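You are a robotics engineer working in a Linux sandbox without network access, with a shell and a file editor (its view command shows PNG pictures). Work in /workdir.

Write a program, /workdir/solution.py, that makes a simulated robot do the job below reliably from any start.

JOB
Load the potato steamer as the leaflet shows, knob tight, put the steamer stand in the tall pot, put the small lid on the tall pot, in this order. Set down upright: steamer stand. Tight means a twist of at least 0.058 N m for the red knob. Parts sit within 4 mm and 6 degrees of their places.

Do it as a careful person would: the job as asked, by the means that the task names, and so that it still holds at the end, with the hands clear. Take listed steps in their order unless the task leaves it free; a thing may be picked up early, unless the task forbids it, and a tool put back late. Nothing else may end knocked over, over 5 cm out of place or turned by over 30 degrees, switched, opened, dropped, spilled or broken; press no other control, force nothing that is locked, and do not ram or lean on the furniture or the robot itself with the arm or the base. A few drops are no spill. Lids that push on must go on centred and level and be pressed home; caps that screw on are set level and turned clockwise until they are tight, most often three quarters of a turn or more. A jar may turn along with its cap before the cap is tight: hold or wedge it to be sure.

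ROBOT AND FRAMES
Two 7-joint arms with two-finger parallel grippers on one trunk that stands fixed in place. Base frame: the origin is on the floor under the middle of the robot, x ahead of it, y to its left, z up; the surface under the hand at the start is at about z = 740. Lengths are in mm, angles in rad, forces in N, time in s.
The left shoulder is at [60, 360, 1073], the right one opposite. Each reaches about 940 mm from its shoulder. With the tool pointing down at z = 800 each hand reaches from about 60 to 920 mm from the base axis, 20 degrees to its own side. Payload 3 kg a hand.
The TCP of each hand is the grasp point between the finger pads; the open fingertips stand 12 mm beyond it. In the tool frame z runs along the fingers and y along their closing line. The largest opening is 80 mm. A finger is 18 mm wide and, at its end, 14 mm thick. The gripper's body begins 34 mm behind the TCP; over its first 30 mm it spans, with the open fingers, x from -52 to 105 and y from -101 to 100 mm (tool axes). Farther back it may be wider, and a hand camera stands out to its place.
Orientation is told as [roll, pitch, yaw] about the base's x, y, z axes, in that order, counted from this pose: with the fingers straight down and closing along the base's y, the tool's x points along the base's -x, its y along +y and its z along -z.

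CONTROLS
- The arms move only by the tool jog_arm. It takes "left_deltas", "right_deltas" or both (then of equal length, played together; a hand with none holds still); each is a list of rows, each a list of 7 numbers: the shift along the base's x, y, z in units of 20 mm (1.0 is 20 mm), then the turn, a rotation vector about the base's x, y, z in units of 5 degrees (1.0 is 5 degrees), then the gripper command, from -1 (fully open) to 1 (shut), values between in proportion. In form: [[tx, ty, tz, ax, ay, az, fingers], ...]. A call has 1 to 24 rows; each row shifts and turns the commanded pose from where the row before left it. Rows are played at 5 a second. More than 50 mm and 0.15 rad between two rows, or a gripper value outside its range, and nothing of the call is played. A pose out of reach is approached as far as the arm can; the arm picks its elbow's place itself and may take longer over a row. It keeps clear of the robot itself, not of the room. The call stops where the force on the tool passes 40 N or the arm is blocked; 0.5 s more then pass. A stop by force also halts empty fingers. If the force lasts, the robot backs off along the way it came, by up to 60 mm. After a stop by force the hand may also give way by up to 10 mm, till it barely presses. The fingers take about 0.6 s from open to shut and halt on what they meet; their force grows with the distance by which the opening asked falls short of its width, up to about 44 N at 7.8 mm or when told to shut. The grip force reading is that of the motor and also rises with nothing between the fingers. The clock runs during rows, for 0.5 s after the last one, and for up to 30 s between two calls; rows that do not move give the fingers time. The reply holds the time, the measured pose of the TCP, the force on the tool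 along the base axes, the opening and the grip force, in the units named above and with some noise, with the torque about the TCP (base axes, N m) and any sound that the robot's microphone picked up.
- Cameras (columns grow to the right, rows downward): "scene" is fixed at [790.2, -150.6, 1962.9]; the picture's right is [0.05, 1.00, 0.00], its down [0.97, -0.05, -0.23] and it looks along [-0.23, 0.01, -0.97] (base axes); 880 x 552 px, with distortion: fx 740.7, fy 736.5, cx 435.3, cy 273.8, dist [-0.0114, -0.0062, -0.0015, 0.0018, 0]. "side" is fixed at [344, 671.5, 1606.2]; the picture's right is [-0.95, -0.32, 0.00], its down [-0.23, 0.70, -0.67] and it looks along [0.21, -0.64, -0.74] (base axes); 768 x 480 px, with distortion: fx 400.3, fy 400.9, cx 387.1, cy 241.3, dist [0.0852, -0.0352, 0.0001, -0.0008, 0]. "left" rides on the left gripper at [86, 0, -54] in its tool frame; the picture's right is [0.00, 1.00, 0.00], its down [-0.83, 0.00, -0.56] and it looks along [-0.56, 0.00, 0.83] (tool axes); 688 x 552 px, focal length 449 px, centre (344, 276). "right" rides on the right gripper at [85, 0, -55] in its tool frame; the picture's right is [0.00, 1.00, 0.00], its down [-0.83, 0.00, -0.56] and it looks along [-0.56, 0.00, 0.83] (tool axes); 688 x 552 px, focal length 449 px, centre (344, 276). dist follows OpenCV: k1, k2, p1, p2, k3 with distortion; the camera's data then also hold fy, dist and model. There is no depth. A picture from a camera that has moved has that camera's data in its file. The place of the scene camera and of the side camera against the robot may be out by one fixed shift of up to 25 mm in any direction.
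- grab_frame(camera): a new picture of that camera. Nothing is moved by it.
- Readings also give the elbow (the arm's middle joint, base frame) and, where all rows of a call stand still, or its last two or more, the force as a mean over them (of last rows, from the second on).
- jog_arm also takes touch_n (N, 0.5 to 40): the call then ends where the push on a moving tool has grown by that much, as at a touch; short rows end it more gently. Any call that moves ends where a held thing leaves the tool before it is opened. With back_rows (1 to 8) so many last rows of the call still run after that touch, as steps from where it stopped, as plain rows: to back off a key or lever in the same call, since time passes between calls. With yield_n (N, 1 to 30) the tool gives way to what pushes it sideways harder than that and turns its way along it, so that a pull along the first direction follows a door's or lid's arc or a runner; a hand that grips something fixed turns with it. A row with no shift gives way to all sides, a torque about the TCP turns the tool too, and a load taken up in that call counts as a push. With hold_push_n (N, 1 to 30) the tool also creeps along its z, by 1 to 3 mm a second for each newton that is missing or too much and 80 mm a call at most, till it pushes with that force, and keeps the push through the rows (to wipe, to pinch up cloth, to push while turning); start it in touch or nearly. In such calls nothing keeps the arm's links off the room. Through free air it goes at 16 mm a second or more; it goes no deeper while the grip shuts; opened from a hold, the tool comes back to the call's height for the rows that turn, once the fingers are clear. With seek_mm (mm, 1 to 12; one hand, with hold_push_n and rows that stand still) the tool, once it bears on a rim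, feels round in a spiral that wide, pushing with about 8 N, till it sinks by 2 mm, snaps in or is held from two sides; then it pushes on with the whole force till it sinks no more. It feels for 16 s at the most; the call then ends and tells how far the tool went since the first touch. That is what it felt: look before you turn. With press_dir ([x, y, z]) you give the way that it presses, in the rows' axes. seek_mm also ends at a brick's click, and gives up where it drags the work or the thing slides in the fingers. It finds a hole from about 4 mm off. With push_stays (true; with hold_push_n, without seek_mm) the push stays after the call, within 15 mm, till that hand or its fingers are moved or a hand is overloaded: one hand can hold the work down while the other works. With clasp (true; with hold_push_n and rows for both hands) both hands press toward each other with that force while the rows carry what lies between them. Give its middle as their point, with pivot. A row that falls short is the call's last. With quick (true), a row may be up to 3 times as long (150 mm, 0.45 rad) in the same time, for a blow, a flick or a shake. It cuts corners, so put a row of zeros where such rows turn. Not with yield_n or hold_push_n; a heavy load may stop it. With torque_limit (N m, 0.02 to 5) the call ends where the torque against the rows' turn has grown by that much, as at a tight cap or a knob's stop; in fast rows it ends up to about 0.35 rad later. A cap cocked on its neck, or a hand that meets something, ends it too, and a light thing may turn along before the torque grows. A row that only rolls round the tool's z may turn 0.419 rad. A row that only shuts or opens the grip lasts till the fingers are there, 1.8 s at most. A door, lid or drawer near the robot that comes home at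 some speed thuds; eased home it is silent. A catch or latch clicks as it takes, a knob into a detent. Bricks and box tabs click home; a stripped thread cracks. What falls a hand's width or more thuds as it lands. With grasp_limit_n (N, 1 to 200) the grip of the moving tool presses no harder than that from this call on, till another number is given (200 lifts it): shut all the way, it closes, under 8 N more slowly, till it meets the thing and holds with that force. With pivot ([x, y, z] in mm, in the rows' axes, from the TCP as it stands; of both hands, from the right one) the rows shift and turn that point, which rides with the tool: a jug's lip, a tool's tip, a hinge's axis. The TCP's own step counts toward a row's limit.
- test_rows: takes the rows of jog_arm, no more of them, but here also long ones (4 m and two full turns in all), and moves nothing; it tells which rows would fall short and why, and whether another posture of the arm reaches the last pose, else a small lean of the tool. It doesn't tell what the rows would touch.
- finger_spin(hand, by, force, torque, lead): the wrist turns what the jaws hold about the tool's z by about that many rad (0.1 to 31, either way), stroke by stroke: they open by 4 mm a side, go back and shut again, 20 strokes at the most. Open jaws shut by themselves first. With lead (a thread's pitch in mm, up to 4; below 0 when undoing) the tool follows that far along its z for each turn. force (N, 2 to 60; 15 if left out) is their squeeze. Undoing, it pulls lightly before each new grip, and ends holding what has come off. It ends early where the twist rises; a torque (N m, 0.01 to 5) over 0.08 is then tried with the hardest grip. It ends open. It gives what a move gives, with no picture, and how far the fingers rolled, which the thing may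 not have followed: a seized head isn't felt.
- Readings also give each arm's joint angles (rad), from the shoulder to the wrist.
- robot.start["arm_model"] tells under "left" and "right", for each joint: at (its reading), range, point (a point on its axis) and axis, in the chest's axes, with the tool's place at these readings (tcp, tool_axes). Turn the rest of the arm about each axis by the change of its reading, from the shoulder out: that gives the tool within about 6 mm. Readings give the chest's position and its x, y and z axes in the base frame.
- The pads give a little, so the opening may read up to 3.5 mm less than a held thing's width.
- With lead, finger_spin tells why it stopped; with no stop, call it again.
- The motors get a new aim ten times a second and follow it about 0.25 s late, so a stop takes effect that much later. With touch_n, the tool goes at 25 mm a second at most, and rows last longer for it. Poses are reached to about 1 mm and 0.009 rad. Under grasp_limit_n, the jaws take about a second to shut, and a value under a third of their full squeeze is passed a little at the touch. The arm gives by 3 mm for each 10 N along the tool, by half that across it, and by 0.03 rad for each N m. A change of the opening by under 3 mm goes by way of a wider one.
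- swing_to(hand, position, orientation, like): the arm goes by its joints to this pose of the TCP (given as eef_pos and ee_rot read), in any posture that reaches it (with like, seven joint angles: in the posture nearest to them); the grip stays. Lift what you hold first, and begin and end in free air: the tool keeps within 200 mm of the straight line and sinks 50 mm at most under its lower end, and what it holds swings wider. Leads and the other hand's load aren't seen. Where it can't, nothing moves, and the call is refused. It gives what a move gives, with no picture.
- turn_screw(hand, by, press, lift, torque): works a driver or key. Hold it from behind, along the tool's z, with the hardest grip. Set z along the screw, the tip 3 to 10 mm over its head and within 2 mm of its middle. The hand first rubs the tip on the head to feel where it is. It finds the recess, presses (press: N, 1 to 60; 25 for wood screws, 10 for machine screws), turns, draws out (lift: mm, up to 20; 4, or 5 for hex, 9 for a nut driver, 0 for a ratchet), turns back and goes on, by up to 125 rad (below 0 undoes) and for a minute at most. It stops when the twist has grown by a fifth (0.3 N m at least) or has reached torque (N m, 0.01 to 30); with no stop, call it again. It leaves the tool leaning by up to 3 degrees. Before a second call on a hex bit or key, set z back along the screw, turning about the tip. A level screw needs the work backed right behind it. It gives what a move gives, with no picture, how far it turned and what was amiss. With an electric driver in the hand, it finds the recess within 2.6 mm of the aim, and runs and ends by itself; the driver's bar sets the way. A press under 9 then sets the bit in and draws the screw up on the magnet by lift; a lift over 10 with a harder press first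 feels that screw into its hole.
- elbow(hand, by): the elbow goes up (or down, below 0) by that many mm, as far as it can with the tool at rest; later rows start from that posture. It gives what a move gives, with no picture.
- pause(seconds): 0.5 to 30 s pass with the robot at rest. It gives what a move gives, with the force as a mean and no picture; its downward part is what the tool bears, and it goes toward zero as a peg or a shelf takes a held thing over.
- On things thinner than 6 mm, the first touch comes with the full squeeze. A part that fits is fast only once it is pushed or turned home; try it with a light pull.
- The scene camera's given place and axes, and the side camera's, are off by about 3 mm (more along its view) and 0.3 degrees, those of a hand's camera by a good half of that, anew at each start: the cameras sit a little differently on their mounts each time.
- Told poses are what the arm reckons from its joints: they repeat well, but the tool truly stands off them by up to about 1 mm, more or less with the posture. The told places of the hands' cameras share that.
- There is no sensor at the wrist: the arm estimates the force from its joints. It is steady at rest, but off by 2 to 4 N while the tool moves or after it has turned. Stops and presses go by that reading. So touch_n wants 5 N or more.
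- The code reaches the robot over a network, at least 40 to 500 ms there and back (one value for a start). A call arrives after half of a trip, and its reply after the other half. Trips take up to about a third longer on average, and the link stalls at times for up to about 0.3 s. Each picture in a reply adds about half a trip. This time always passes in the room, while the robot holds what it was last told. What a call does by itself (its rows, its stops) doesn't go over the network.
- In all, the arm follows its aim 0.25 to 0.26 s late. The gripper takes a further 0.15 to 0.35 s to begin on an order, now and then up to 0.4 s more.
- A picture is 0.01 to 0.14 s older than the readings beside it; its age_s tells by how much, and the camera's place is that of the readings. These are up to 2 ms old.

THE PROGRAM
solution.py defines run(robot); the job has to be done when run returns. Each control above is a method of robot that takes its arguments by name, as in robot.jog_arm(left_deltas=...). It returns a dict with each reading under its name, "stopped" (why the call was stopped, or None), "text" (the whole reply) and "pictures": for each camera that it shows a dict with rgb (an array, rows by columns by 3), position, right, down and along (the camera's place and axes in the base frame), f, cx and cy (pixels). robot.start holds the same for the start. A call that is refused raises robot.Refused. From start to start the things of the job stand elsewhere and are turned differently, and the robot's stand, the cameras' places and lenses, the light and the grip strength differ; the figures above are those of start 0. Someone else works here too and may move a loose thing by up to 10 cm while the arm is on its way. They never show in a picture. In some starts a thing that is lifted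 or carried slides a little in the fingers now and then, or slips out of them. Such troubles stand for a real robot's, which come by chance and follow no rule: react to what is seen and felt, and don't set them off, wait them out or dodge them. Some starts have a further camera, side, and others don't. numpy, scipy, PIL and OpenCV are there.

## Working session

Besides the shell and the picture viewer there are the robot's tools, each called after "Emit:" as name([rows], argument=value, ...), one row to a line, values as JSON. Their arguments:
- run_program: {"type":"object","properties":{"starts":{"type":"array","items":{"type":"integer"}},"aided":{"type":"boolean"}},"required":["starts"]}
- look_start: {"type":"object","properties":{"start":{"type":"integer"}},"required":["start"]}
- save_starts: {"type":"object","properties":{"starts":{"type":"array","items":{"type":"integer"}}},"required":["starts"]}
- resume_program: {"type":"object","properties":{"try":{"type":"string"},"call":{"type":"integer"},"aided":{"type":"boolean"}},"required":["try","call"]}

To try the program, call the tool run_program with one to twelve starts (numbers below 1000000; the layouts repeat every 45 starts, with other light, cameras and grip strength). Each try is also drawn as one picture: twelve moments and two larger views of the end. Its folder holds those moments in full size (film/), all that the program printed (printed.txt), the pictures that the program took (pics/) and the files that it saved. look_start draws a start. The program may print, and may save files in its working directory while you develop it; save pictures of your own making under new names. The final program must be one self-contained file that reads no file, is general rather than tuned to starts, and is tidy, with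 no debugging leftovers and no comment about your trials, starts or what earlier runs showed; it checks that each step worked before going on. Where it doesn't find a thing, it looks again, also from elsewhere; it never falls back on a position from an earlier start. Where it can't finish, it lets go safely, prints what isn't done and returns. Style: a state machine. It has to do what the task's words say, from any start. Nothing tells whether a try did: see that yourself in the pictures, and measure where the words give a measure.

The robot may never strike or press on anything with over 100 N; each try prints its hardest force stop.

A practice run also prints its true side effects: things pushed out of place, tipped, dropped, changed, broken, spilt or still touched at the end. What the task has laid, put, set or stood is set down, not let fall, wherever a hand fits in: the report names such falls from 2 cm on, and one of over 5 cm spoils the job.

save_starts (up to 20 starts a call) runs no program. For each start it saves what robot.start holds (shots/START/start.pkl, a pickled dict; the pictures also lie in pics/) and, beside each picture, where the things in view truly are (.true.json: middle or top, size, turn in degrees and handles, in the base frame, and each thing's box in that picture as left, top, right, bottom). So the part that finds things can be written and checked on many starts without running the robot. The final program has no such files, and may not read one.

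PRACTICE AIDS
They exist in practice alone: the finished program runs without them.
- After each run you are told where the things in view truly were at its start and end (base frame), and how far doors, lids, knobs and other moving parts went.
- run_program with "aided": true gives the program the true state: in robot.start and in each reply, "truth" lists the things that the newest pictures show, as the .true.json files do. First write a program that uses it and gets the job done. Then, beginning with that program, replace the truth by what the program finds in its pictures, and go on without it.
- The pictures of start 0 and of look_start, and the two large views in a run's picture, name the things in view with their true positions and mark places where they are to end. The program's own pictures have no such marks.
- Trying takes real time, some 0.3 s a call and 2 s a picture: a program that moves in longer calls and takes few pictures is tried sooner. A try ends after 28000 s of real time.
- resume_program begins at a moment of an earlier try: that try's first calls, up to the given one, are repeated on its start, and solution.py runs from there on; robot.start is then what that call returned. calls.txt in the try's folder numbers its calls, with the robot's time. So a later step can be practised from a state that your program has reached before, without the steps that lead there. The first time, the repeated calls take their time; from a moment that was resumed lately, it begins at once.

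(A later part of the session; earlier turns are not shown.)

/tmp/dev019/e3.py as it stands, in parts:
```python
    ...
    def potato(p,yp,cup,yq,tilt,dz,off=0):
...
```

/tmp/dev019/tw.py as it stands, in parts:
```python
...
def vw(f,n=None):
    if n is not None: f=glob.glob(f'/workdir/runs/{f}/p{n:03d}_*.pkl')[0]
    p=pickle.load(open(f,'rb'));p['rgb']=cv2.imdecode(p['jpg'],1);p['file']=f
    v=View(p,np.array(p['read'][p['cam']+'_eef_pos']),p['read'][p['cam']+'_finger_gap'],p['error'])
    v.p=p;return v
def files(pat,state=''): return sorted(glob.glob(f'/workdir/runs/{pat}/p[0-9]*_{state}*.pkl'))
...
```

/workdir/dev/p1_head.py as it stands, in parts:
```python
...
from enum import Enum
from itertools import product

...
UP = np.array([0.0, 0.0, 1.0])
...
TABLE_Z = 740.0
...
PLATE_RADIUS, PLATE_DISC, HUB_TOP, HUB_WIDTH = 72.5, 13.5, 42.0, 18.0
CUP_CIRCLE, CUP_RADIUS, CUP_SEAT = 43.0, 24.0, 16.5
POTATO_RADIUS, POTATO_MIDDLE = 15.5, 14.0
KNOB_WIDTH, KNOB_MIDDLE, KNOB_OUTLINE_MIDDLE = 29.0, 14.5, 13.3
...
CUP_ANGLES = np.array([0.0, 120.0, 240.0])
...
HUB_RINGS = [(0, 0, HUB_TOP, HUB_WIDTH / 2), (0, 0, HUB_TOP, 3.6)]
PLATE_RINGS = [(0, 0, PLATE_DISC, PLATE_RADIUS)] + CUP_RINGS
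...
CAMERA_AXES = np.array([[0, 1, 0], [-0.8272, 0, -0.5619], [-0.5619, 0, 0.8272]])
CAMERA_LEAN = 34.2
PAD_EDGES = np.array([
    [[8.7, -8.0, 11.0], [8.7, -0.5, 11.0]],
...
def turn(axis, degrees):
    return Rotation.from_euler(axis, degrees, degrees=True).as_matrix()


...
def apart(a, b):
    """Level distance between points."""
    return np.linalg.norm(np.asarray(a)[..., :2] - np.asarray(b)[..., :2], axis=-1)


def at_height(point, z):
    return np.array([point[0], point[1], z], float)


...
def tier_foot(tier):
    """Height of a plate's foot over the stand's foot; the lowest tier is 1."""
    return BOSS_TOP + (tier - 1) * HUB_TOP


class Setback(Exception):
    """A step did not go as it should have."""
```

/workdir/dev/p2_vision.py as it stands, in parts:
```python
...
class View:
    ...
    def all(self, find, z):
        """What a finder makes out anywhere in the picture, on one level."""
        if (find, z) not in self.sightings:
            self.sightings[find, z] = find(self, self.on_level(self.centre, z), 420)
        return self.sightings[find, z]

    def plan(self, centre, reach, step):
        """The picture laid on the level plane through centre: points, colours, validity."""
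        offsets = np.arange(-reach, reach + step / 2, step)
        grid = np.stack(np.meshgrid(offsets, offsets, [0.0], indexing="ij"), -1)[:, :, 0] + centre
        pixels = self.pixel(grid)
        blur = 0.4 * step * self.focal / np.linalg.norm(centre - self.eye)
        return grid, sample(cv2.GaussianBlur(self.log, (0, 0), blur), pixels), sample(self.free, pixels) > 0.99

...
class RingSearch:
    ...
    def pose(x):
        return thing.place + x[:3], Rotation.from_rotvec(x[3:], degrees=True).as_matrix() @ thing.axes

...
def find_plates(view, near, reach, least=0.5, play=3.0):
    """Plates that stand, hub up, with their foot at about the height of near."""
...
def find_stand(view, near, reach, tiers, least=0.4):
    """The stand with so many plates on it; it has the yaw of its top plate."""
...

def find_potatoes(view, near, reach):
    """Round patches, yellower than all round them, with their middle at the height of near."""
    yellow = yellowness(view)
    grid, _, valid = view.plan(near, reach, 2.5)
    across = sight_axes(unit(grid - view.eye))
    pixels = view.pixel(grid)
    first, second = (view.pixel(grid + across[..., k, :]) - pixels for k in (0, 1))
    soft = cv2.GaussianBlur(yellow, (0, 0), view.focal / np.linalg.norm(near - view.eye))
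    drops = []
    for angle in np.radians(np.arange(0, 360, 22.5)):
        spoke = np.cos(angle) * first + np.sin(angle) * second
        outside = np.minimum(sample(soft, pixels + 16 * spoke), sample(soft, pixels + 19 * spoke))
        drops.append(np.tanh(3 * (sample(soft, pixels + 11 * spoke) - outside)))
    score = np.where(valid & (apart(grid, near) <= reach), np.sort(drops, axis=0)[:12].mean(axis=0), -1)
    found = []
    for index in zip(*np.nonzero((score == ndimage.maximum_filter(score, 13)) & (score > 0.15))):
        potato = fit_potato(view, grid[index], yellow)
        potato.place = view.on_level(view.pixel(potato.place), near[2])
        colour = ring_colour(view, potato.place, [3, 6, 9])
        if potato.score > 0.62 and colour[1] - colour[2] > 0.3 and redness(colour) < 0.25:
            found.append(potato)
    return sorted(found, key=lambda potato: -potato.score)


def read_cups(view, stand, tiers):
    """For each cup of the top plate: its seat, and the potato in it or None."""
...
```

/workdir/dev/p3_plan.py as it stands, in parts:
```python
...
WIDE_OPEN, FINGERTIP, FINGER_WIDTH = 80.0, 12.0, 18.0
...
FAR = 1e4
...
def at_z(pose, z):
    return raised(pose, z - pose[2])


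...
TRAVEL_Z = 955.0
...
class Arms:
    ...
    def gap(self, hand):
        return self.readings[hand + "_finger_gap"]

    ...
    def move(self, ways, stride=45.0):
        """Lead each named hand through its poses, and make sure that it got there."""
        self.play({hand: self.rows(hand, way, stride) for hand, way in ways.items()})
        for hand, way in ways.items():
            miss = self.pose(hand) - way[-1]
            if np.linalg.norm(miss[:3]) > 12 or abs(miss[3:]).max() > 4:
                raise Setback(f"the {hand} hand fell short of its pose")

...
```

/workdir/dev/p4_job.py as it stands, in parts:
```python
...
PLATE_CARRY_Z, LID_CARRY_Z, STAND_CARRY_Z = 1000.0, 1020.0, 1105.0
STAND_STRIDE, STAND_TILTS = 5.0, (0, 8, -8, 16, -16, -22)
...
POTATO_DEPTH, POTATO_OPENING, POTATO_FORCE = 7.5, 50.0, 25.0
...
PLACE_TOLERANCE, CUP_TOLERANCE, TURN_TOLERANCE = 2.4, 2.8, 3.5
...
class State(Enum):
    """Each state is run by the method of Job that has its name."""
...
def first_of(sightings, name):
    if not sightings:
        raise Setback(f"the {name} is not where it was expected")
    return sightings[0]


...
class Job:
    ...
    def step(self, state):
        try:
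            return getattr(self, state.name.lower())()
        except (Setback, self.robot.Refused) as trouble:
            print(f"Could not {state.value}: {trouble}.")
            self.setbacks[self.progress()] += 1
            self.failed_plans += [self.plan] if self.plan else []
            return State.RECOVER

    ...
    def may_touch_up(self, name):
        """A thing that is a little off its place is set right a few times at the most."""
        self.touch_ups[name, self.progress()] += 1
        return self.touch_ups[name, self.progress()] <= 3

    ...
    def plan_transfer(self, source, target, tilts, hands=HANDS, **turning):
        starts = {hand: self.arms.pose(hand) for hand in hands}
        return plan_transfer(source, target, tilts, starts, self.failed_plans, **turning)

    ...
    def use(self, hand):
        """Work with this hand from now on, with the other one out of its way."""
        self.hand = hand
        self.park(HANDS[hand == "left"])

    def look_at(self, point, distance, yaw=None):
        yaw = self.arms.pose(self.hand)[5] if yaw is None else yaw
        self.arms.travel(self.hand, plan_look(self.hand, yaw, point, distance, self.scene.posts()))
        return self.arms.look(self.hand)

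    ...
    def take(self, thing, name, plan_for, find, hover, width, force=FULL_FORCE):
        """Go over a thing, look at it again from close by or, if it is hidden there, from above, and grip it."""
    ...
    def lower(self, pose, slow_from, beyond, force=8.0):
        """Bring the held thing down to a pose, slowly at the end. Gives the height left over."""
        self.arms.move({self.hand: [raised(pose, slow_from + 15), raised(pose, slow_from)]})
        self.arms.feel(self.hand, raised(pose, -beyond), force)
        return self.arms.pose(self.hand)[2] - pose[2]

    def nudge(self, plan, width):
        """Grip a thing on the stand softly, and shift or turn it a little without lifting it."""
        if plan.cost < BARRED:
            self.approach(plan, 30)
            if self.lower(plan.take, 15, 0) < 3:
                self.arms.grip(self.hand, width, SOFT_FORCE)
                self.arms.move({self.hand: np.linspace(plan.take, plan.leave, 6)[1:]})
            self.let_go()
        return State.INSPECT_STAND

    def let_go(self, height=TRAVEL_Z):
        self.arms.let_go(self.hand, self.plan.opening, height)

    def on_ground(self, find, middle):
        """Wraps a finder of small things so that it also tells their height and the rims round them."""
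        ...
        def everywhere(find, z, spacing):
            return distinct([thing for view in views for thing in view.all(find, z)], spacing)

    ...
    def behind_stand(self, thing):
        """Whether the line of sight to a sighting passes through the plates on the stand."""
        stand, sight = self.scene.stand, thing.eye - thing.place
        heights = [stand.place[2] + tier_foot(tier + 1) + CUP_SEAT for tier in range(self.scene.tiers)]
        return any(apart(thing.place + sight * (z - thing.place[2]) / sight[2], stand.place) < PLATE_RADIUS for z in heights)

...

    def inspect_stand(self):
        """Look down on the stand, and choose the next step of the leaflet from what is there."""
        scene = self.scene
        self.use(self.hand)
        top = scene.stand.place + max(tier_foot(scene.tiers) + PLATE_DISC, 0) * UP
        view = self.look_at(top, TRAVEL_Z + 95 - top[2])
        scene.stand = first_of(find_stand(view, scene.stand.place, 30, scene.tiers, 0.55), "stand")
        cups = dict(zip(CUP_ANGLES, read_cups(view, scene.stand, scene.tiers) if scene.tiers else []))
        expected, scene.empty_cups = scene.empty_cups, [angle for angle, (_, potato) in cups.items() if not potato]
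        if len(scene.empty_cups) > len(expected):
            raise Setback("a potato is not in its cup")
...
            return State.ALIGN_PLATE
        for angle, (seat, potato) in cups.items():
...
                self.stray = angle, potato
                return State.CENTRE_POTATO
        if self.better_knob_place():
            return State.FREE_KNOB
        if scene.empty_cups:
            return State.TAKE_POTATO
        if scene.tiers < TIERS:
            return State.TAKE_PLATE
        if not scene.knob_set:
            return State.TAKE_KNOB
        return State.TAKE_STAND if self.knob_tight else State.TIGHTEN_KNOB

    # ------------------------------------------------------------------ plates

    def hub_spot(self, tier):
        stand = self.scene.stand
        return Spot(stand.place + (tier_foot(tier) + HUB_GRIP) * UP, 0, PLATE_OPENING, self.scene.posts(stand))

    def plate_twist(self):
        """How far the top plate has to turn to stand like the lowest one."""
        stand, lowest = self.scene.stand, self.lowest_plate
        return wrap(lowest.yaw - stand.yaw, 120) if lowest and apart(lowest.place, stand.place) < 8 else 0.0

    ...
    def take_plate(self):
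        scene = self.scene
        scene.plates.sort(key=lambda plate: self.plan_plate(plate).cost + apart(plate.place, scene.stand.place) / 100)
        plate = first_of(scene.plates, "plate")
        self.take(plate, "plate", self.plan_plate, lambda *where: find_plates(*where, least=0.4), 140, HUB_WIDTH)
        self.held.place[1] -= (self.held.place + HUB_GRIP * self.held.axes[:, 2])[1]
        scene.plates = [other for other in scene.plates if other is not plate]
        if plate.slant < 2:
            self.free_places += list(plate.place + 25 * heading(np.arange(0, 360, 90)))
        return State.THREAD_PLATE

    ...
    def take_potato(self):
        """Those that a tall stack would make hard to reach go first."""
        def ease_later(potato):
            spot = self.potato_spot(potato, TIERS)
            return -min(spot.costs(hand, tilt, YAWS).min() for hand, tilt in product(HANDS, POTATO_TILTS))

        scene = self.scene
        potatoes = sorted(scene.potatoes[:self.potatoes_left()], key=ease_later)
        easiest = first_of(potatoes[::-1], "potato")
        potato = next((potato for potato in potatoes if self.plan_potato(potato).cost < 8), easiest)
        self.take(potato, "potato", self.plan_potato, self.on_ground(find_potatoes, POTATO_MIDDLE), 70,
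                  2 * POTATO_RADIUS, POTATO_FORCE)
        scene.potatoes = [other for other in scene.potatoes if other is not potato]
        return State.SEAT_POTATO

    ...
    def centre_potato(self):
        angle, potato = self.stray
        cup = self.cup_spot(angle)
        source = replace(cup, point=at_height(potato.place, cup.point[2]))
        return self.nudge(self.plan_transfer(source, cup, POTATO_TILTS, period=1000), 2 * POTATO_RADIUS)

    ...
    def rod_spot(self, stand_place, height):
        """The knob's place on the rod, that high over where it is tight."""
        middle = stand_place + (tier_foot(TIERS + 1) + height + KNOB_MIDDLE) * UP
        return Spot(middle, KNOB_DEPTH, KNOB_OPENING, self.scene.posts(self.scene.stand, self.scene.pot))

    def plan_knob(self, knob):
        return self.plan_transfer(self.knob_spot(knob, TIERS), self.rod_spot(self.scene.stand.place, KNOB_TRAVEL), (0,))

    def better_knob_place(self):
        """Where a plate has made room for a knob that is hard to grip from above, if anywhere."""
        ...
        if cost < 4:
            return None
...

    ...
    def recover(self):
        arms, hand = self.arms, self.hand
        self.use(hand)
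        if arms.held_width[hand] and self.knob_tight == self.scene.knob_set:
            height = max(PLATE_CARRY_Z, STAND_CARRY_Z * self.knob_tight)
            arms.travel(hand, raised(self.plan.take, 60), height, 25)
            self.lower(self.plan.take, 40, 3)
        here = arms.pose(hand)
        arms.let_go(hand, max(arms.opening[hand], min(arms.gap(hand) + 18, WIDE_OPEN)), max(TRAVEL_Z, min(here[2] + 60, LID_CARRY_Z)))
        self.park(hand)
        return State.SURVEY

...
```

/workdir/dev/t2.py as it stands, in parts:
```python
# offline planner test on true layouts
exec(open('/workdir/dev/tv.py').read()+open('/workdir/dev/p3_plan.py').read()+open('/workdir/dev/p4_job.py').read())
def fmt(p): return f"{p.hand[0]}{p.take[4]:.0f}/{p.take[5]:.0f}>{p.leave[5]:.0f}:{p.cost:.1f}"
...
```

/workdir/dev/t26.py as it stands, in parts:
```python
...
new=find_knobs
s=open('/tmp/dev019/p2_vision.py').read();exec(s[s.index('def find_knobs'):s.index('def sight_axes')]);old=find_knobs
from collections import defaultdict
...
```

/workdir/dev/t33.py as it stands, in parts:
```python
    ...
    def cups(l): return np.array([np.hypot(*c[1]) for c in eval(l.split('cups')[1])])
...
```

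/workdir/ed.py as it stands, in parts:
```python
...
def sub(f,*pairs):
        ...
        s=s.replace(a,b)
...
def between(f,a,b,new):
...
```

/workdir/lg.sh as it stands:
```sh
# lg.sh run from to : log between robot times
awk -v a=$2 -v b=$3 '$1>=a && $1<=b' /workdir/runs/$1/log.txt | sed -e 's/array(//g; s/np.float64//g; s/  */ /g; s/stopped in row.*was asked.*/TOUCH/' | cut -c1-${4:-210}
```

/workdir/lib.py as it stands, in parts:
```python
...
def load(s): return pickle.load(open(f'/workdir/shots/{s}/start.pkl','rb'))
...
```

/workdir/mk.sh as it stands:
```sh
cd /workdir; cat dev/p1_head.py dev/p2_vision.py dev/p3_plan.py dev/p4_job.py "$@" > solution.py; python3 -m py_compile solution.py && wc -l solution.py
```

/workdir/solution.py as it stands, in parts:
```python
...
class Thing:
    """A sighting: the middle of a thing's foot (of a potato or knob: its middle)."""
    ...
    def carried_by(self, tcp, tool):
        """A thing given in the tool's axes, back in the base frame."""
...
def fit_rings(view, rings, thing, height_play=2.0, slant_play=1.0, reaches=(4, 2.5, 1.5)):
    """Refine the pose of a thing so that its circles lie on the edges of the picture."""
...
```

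```bash
cd /workdir && python3 - <<'E'
from ed import *
sub('p2_vision.py','def find_potatoes(view, near, reach):','def find_potatoes(view, near, reach, least=0.62):','potato.score > 0.62','potato.score > least')
sub('p1_head.py','from itertools','from functools import partial\nfrom itertools')
sub('p4_job.py','''        self.take(potato, "potato", self.plan_potato, self.on_ground(find_potatoes, POTATO_MIDDLE), 70,
                  2 * POTATO_RADIUS, POTATO_FORCE)
''','''        find = self.on_ground(partial(find_potatoes, least=0.45), POTATO_MIDDLE)
        self.take(potato, "potato", self.plan_potato, find, 70, 2 * POTATO_RADIUS, POTATO_FORCE)
''','lambda *where: find_plates(*where, least=0.4)','partial(find_plates, least=0.4)',
'''        arms.let_go(hand, max(arms.opening[hand], min(arms.gap(hand) + 18, WIDE_OPEN)), max(TRAVEL_Z, min(here[2] + 60, LID_CARRY_Z)))
''','''        arms.let_go(hand, opening, np.clip(arms.pose(hand)[2] + 60, TRAVEL_Z, LID_CARRY_Z))
''','''            self.lower(self.plan.take, 40, 3)
        here = arms.pose(hand)
''','''            self.lower(self.plan.take, 40, 3)
        opening = arms.opening[hand] or min(arms.gap(hand) + 18, WIDE_OPEN)
''','''np.linspace(plan.take, plan.leave, 6)[1:]})''','''[*np.linspace(plan.take, at_z(plan.leave, plan.take[2]), 6)[1:], plan.leave]})''',
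'''        if len(scene.empty_cups) > len(expected):
''','''        for potato in find_potatoes(view, top + POTATO_MIDDLE * UP, PLATE_RADIUS) if scene.empty_cups else []:
            if all(apart(potato.place, seat) > CUP_RADIUS / 2 for seat, _ in cups.values()) and self.may_touch_up("stray"):
                self.stray = min(scene.empty_cups, key=lambda angle: apart(cups[angle][0], potato.place)), potato
                return State.CENTRE_POTATO
        if len(scene.empty_cups) > len(expected):
''','point=at_height(potato.place, cup.point[2]))','point=at_height(potato.place, max(potato.place[2], cup.point[2])))')
E
cat > dev/t36.py <<'E'
exec(open('dev/tw.py').read())
n=0
for f in files('03[2]*','INSPECT_STAND')+files('026*','INSPECT_STAND')+files('019*','INSPECT_STAND'):
    v=vw(f);t=v.p['tiers']
    if not t: continue
    S=find_stand(v,v.p['stand'][0],30,t,.55)
    if not S: continue
    c=read_cups(v,S[0],t)
    if all(p for _,p in c): continue
    n+=1
    top=S[0].place+(tier_foot(t)+PLATE_DISC)*UP
    for p in find_potatoes(v,top+POTATO_MIDDLE*UP,PLATE_RADIUS):
        if all(apart(p.place,s)>12 for s,_ in c): print(f[14:],t,p.place,round(float(p.score),2),apart(p.place,top).round(),min(apart(p.place,s) for s,_ in c).round())
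print(n)
E
python3 dev/t36.py
```

```text
032_start1454/p099_INSPECT_STAND.pkl 3 [554.88 113.68 871.5 ] 0.7 25.0 29.0
032_start1454/p116_INSPECT_STAND.pkl 3 [554.7  113.67 871.5 ] 0.7 25.0 28.0
032_start1454/p117_INSPECT_STAND.pkl 3 [555.38 112.76 871.5 ] 0.71 24.0 29.0
032_start1454/p118_INSPECT_STAND.pkl 3 [555.13 113.04 871.5 ] 0.68 25.0 29.0
032_start1454/p119_INSPECT_STAND.pkl 3 [555.91 112.03 871.5 ] 0.69 24.0 29.0
032_start1454/p136_INSPECT_STAND.pkl 3 [555.99 111.67 871.5 ] 0.69 24.0 29.0
032_start1454/p153_INSPECT_STAND.pkl 3 [556.  111.8 871.5] 0.69 24.0 29.0
032_start1454/p170_INSPECT_STAND.pkl 3 [555.98 111.72 871.5 ] 0.69 24.0 28.0
032_start1454/p187_INSPECT_STAND.pkl 3 [555.92 111.77 871.5 ] 0.68 24.0 29.0
315
```

```bash
cd /workdir && python3 -c "
import pickle
S=[pickle.loads(b) for b in pickle.load(open('runs/032_start1454/states.pkl','rb'))]
print([(k,s['n']) for k,s in enumerate([s for s in S if s['state']=='INSPECT_STAND'])])"; cat > dev/x7.py <<'E'
def stop(self): return State.FINISH
Job.take_stand = stop; Job.finish = stop
E
python3 resume.py 032_start1454 INSPECT_STAND -6 dev/x7.py
```

```text
[(0, 13), (1, 16), (2, 19), (3, 22), (4, 32), (5, 35), (6, 38), (7, 42), (8, 46), (9, 49), (10, 52), (11, 55), (12, 65), (13, 68), (14, 69), (15, 87), (16, 88), (17, 99), (18, 116), (19, 117), (20, 118), (21, 119), (22, 136), (23, 153), (24, 170), (25, 187)]
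1766 solution.py
032_start1454 call 578 t 1062.2
```

Emit:
resume_program(try="032_start1454", call=578, aided=true)

```text
start 1454: the program ran to its end; ended at 1135 s after 37 calls; force stops 0; side effects: none; picture: runs/033_start1454/film.png
truly, at the start (base frame, mm): steamer stand middle [565.0, 87.0, 819.0], turned -91.0 degrees; steaming plate middle [476.0, 452.0, 765.0], turned -94.0 degrees; scrubbed potato middle [367.0, 118.0, 754.0], turned 58.0 degrees; scrubbed potato middle [338.0, -145.0, 754.0], turned -124.0 degrees; scrubbed potato middle [373.0, -288.0, 754.0], turned -137.0 degrees; steaming plate middle [503.0, 259.0, 765.0], turned -17.0 degrees; scrubbed potato middle [363.0, -14.0, 754.0], turned 154.0 degrees; scrubbed potato middle [460.0, -125.0, 758.0], turned -82.0 degrees; scrubbed potato middle [425.0, -187.0, 758.0], turned 115.0 degrees; steaming plate middle [635.0, 441.0, 765.0], turned -94.0 degrees; scrubbed potato middle [456.0, 74.0, 754.0], turned 173.0 degrees; scrubbed potato middle [512.0, -125.0, 758.0], turned 59.0 degrees; scrubbed potato middle [517.0, -65.0, 758.0], turned 17.0 degrees; red knob middle [683.0, 4.0, 753.0], turned -169.0 degrees; tall pot middle [558.0, -404.0, 824.0], turned -87.0 degrees; small lid middle [670.0, -140.0, 771.0], turned -90.0 degrees
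truly, at the end (base frame, mm): steamer stand middle [564.0, 90.0, 819.0], turned -125.0 degrees; steaming plate middle [564.0, 90.0, 865.0], turned 179.0 degrees; scrubbed potato middle [562.0, 46.0, 818.0], turned 62.0 degrees; scrubbed potato middle [604.0, 110.0, 819.0], turned -101.0 degrees; scrubbed potato middle [529.0, 113.0, 777.0], turned -69.0 degrees; steaming plate middle [564.0, 90.0, 781.0], turned -63.0 degrees; scrubbed potato middle [600.0, 109.0, 860.0], turned -156.0 degrees; scrubbed potato middle [526.0, 112.0, 860.0], turned -52.0 degrees; scrubbed potato middle [530.0, 112.0, 819.0], turned 118.0 degrees; steaming plate middle [564.0, 90.0, 823.0], turned 179.0 degrees; scrubbed potato middle [559.0, 45.0, 777.0], turned 108.0 degrees; scrubbed potato middle [563.0, 47.0, 861.0], turned -121.0 degrees; scrubbed potato middle [600.0, 108.0, 777.0], turned -34.0 degrees; red knob middle [564.0, 90.0, 899.0], turned 172.0 degrees; tall pot middle [558.0, -404.0, 824.0], turned -87.0 degrees; small lid middle [670.0, -140.0, 771.0], turned -90.0 degrees
```

```bash
cd /workdir && sh lg.sh 033_start1454 0 2000 190 | grep -v "look\|truth\|find_pl\|stock" | head -32
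```

```text
1062.2 == INSPECT_STAND (3, 1, True, False)
1063.5 move l 3 [608.6 81.6 961. 0.4 29.8 -9.8] F [0.0, -0.1, -1.2] -0.06 gap 50.2 0.1 [24 37 1 79 6 93 14] 
1064.7 cups [([600.6, 111.6]), [-0.9, -1.6]), 0.82), ([526.1, 111. ]), None, None), ([563.9, 46.8]), [-4.1, -0.1]), 0.83)]
1064.7 find_potatoes [563.4 89.8 871.5] [([560. , 49.1, 871.5]), 0.86, (0.0), (0.0), 'err', [-1. , 1.1])), ([597.5, 108.7, 871.5]), 0.82, (0.0), (0.0), 'err', [-2.5, 0.7])), ([555.6, 112.4, 
1064.7 == CENTRE_POTATO (3, 1, True, False)
1069.0 move l 15 [ 370. 560.4 1201.4 -0.3 -0.2 29.9] F [1.4, -0.6, -1.1] 0.13 gap 50.2 0.1 [ -2 -38 -23 132 -14 84 11] 
1075.3 move r 17 [554. 114.7 955.2 0. 25. 109.9] F [-0.2, -1.2, -1.1] 0.0 gap 49.5 0.0 [ 43 39 10 78 -28 78 -50] 
1076.5 move r 2 [554.4 114.7 907.6 0. 25. 109.8] F [-0.8, -1.7, -3.0] 0.08 gap 49.5 0.1 [ 44 42 7 80 -28 74 -48] 
1078.3 move r 2 [554.9 115.7 893.2 0. 25. 110.4] F [1.6, -2.9, -3.6] -0.23 gap 49.5 0.0 [ 44 43 7 80 -28 72 -48] 
1079.8 feel r 4 [554.1 116.9 880. -0.3 25. 109.8] F [-0.8, 1.4, 5.4] 0.36 gap 49.5 0.0 [ 44 45 7 80 -28 71 -47] 
1083.4 grip r 2 [554. 115.2 877.8 0. 25.1 109.7] F [-2.6, 2.7, 0.0] 0.23 gap 29.8 4.5 [ 44 45 7 80 -28 71 -47] 
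1085.3 move r 6 [525.2 114.6 873.7 0. 25.1 110.2] F [-2.4, 0.2, 0.0] 0.18 gap 29.8 4.9 [ 45 41 8 86 -29 69 -45] 
1088.5 let_go r 12 [525. 114.3 955. 0. 25. 110.3] F [-2.2, 1.5, 1.2] 0.19 gap 49.8 0.1 [ 44 35 9 85 -27 76 -48] 
1088.5 == INSPECT_STAND (3, 1, True, False)
1089.4 move r 1 [547.6 133.2 960.7 0.4 29.7 110.3] F [-1.4, 0.9, 0.4] 0.13 gap 49.8 0.1 [ 47 43 7 70 -29 85 -49] 
1090.6 cups [([601.2, 111.4]), [-0.7, -4. ]), 0.84), ([526.7, 111.3]), [-1.2, 1.1]), 0.79), ([564. , 46.9]), [-3.9, -0.3]), 0.84)]
1090.6 == CENTRE_POTATO (3, 0, True, False)
1095.2 move r 17 [ 389.3 -344.7 1301. 0.2 -0.1 -0.2] F [0.6, 4.0, 2.8] 0.11 gap 49.8 0.1 [ 16 -38 -8 120 -5 98 9] 
1099.6 move l 15 [602.8 108. 956.4 0. 14.7 30. ] F [1.5, -0.3, -1.4] -0.01 gap 50.2 0.0 [ 2 22 21 107 4 62 51] 
1102.8 move l 2 [601.6 108.2 902.5 0. 14.9 30. ] F [0.7, -0.3, -0.3] 0.04 gap 50.2 0.0 [ 18 25 4 109 12 56 45] 
1103.9 move l 2 [602.6 108.7 886.7 0. 14.9 30. ] F [1.1, -1.4, -2.2] 0.06 gap 50.2 0.1 [ 18 27 4 109 12 55 44] 
1105.4 feel l 4 [602.6 107.9 873.1 0. 14.9 30. ] F [0.2, 0.5, 1.0] 0.0 gap 50.2 0.0 [ 18 28 4 109 12 53 44] 
1109.0 grip l 2 [602.7 108.3 873.1 0. 14.9 30. ] F [0.6, 0.0, 1.2] -0.03 gap 27.0 7.8 [ 18 28 4 109 12 53 44] 
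1110.7 move l 5 [602.2 111.9 872.8 -0.1 14.9 30. ] F [-1.1, -0.2, 3.3] -0.05 gap 27.0 7.9 [ 18 28 4 109 12 53 44] 
1114.2 let_go l 12 [602.2 112.4 954.2 0. 14.9 30.1] F [-0.3, 1.6, 0.4] 0.02 gap 49.9 0.0 [ 18 21 4 107 12 62 45] 
1114.2 == INSPECT_STAND (3, 0, True, False)
1115.8 move l 4 [604. 112.7 961.4 -0.1 30. 29.8] F [0.4, 0.2, 0.8] -0.02 gap 49.9 0.1 [13 27 6 97 20 78 40] 
1117.0 cups [([601.1, 110.4]), [-2.2, -1.3]), 0.83), ([526.6, 111.2]), [-0.8, 0.5]), 0.81), ([563.1, 46.3]), [-2.9, 0.2]), 0.87)]
1117.0 == CENTRE_POTATO (3, 0, True, False)
1121.0 move l 14 [560.2 44.8 954.2 -0.1 15.3 -60.1] F [-1.6, 0.5, 1.9] -0.31 gap 49.9 0.1 [ 20 23 16 104 -13 69 -18] 
1122.0 move l 2 [561.2 44.2 902.3 0. 14.8 -60.1] F [-1.4, 0.0, 2.3] -0.22 gap 49.9 0.1 [ 20 27 15 105 -15 63 -17] 
1123.1 move l 2 [561.4 44.9 887.2 0.3 15.2 -59.5] F [-1.7, 0.1, 2.5] -0.29 gap 49.9 0.1 [ 21 29 15 105 -16 61 -16] 
```

```bash
cd /workdir && sh mk.sh && python3 - <<'E'
import ast,re,collections
s=open('solution.py').read()
t=ast.parse(s)
words=collections.Counter(re.findall(r'[A-Za-z_]\w*',s))
names=set()
for n in ast.walk(t):
    if isinstance(n,(ast.FunctionDef,ast.ClassDef)): names.add(n.name)
    if isinstance(n,ast.Name) and isinstance(n.ctx,ast.Store): names.add(n.id)
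    if isinstance(n,ast.Attribute) and isinstance(n.ctx,ast.Store): names.add(n.attr)
    if isinstance(n,ast.alias): names.add(n.asname or n.name)
print([n for n in names if words[n]+words[n.upper()]*(n!=n.upper())<2])
for f in ast.walk(t):
    if isinstance(f,ast.FunctionDef):
        st={n.id for n in ast.walk(f) if isinstance(n,ast.Name) and isinstance(n.ctx,ast.Store)}|{a.arg for a in f.args.args}
        ld={n.id for n in ast.walk(f) if isinstance(n,ast.Name) and isinstance(n.ctx,ast.Load)}
        if st-ld-{'_','self'}: print(f.name,st-ld)
for i,l in enumerate(s.split('\n'),1):
    if len(l)>120: print(i,len(l),l.strip())
E
```

```text
1653 solution.py
['CAMERA_LEAN']
642 121 beside = np.maximum(np.hypot(middles[..., 0] - x, np.maximum(abs(middles[..., 1] - y) - stretch, 0)) - radius, 0)
771 121 posts += [(self.back + 15 + 0.64 * top, self.middle + 120, 15, TABLE_Z + top, 230) for top in range(10, 251, 40)]
1084 121 self.arms.move({self.hand: [*np.linspace(plan.take, at_z(plan.leave, plan.take[2]), 6)[1:], plan.leave]})
1163 121 if potato.place[0] < scene.back + 60 * potato.seen_twice and not self.behind_stand(potato)]
1168 125 "plates": len(scene.plates) >= TIERS - scene.tiers, "potatoes": len(scene.potatoes) >= self.potatoes_left()}
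1186 125 options += [(stand, 0) for stand in everywhere(find_bare_stand, TABLE_Z, 100) if stand.seen_twice or not options]
1198 125 return any(apart(thing.place + sight * (z - thing.place[2]) / sight[2], stand.place) < PLATE_RADIUS for z in heights)
1236 123 if all(apart(potato.place, seat) > CUP_RADIUS / 2 for seat, _ in cups.values()) and self.may_touch_up("stray"):
1241 136 if not scene.empty_cups and not scene.knob_set and TURN_TOLERANCE < abs(self.plate_twist()) < 25 and self.may_touch_up("plate"):
1290 132 guess = Thing(turn("y", swing) @ (self.held.place + slide * self.held.axes[:, 2]), 0, turn("y", swing) @ self.held.axes)
1291 127 fits.append(fit_rings(view, PLATE_RINGS + HUB_RINGS, guess.carried_by(view.tcp, view.tool), 10, 10, (14, 7, 4, 2)))
1327 128 hub = replace(self.hub_spot(self.scene.tiers), opening=HUB_WIDTH + 8, rims=[(x, y, 13, z + 12, 0) for x, y, z in seats])
1402 128 aside = min((Thing(place + KNOB_MIDDLE * UP) for place in self.free_places), key=lambda knob: self.plan_knob(knob).cost)
1532 129 return self.plan_transfer(self.rod_spot(stand.place, -3), self.rod_spot(goal_for(stand), -3), STAND_TILTS, ["right"])
1647 123 print("Not done: " + ", ".join(left) + "." if left else "The steamer is loaded and in the pot, and the lid is on.")
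```

```bash
cd /workdir && python3 - <<'E'
from ed import *
sub('p1_head.py','CAMERA_LEAN = 34.2\n','')
sub('p3_plan.py','''        beside = np.maximum(np.hypot(middles[..., 0] - x, np.maximum(abs(middles[..., 1] - y) - stretch, 0)) - radius, 0)
        gap = np.hypot(beside, np.maximum(middles[..., 2] - top, 0)) - radii
''','''        beside = np.hypot(middles[..., 0] - x, np.maximum(abs(middles[..., 1] - y) - stretch, 0)) - radius
        gap = np.hypot(np.maximum(beside, 0), np.maximum(middles[..., 2] - top, 0)) - radii
''','''        posts += [(self.back + 15 + 0.64 * top, self.middle + 120, 15, TABLE_Z + top, 230) for top in range(10, 251, 40)]
        posts += [(500, self.wall - FAR, FAR, FAR, 0)]
        return np.array(posts)
''','''        leaflet = [(self.back + 15 + 0.64 * z, self.middle + 120, 15, TABLE_Z + z, 230) for z in range(10, 251, 40)]
        wall = [(500, self.wall - FAR, FAR, FAR, 0)]
        return np.array(posts + leaflet + wall)
''')
sub('p4_job.py','''                self.arms.move({self.hand: [*np.linspace(plan.take, at_z(plan.leave, plan.take[2]), 6)[1:], plan.leave]})
''','''                across = np.linspace(plan.take, at_z(plan.leave, plan.take[2]), 6)
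                self.arms.move({self.hand: [*across[1:], plan.leave]})
''','''potato.seen_twice and not self.behind_stand(potato)]''','''potato.seen_twice
                              and not self.behind_stand(potato)]''',
'''TIERS - scene.tiers, "potatoes":''','''TIERS - scene.tiers,
                 "potatoes":''',
'''            options += [(stand, 0) for stand in everywhere(find_bare_stand, TABLE_Z, 100) if stand.seen_twice or not options]
''','''            bare = everywhere(find_bare_stand, TABLE_Z, 100)
            options += [(stand, 0) for stand in bare if stand.seen_twice or not options]
''','''        return any(apart(thing.place + sight * (z - thing.place[2]) / sight[2], stand.place) < PLATE_RADIUS for z in heights)
''','''        crossings = [thing.place + sight * (z - thing.place[2]) / sight[2] for z in heights]
        return any(apart(point, stand.place) < PLATE_RADIUS for point in crossings)
''','''            guess = Thing(turn("y", swing) @ (self.held.place + slide * self.held.axes[:, 2]), 0, turn("y", swing) @ self.held.axes)
            fits.append(fit_rings(view, PLATE_RINGS + HUB_RINGS, guess.carried_by(view.tcp, view.tool), 10, 10, (14, 7, 4, 2)))
''','''            slid = replace(self.held, place=self.held.place + slide * self.held.axes[:, 2])
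            guess = slid.carried_by(view.tcp, view.tool @ turn("y", swing))
            fits.append(fit_rings(view, PLATE_RINGS + HUB_RINGS, guess, 10, 10, (14, 7, 4, 2)))
''','''        hub = replace(self.hub_spot(self.scene.tiers), opening=HUB_WIDTH + 8, rims=[(x, y, 13, z + 12, 0) for x, y, z in seats])
''','''        potatoes = [(x, y, 13, z + 12, 0) for x, y, z in seats]
        hub = replace(self.hub_spot(self.scene.tiers), opening=HUB_WIDTH + 8, rims=potatoes)
''','''        aside = min((Thing(place + KNOB_MIDDLE * UP) for place in self.free_places), key=lambda knob: self.plan_knob(knob).cost)
''','''        options = [Thing(place + KNOB_MIDDLE * UP) for place in self.free_places]
        aside = min(options, key=lambda knob: self.plan_knob(knob).cost)
''','''            return self.plan_transfer(self.rod_spot(stand.place, -3), self.rod_spot(goal_for(stand), -3), STAND_TILTS, ["right"])
''','''            source, target = self.rod_spot(stand.place, -3), self.rod_spot(goal_for(stand), -3)
            return self.plan_transfer(source, target, STAND_TILTS, ["right"])
''','''        print("Not done: " + ", ".join(left) + "." if left else "The steamer is loaded and in the pot, and the lid is on.")
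''','''        print(f"Not done: {', '.join(left)}." if left else "The steamer is loaded and in the pot, and the lid is on.")
''','except (Setback, self.robot.Refused) as trouble:','except (Setback, self.robot.Refused, ValueError, cv2.error) as trouble:')
between('p4_job.py','    def inspect_stand(self):','        if self.better_knob_place():','''    def inspect_stand(self):
        """Look down on the stand, and see whether anything on it has to be set right."""
        scene = self.scene
        self.use(self.hand)
        top = scene.stand.place + max(tier_foot(scene.tiers) + PLATE_DISC, 0) * UP
        view = self.look_at(top, TRAVEL_Z + 95 - top[2])
        scene.stand = first_of(find_stand(view, scene.stand.place, 30, scene.tiers, 0.55), "stand")
        cups = dict(zip(CUP_ANGLES, read_cups(view, scene.stand, scene.tiers) if scene.tiers else []))
        expected, scene.empty_cups = scene.empty_cups, [angle for angle, (_, potato) in cups.items() if not potato]
        on_plate = find_potatoes(view, top + POTATO_MIDDLE * UP, PLATE_RADIUS) if scene.empty_cups else []
        for potato in on_plate:
            off = {angle: apart(potato.place, seat) for angle, (seat, _) in cups.items()}
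            if min(off.values()) > CUP_RADIUS / 2 and self.may_touch_up("loose potato"):
                self.stray = min(scene.empty_cups, key=off.get), potato
                return State.CENTRE_POTATO
        if len(scene.empty_cups) > len(expected):
            raise Setback("a potato is not in its cup")
        askew = TURN_TOLERANCE < abs(self.plate_twist()) < 25
        if askew and not scene.empty_cups and not scene.knob_set and self.may_touch_up("plate"):
            return State.ALIGN_PLATE
        for angle, (seat, potato) in cups.items():
            if potato and apart(potato.place, seat) > CUP_TOLERANCE and self.may_touch_up("potato"):
                self.stray = angle, potato
                return State.CENTRE_POTATO
        return self.next_step()

    def next_step(self):
        """What the leaflet asks for next."""
        scene = self.scene
''')
E
sh mk.sh && awk 'length>120' solution.py; sh mk.sh dev/p9_debug.py; python3 -c "
print([(s,s%45) for s in (1626,1680,1726,1772,1818,1864,1910,1956,2002,2049)])"
```

```text
1669 solution.py
1774 solution.py
[(1626, 6), (1680, 15), (1726, 16), (1772, 17), (1818, 18), (1864, 19), (1910, 20), (1956, 21), (2002, 22), (2049, 24)]
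```

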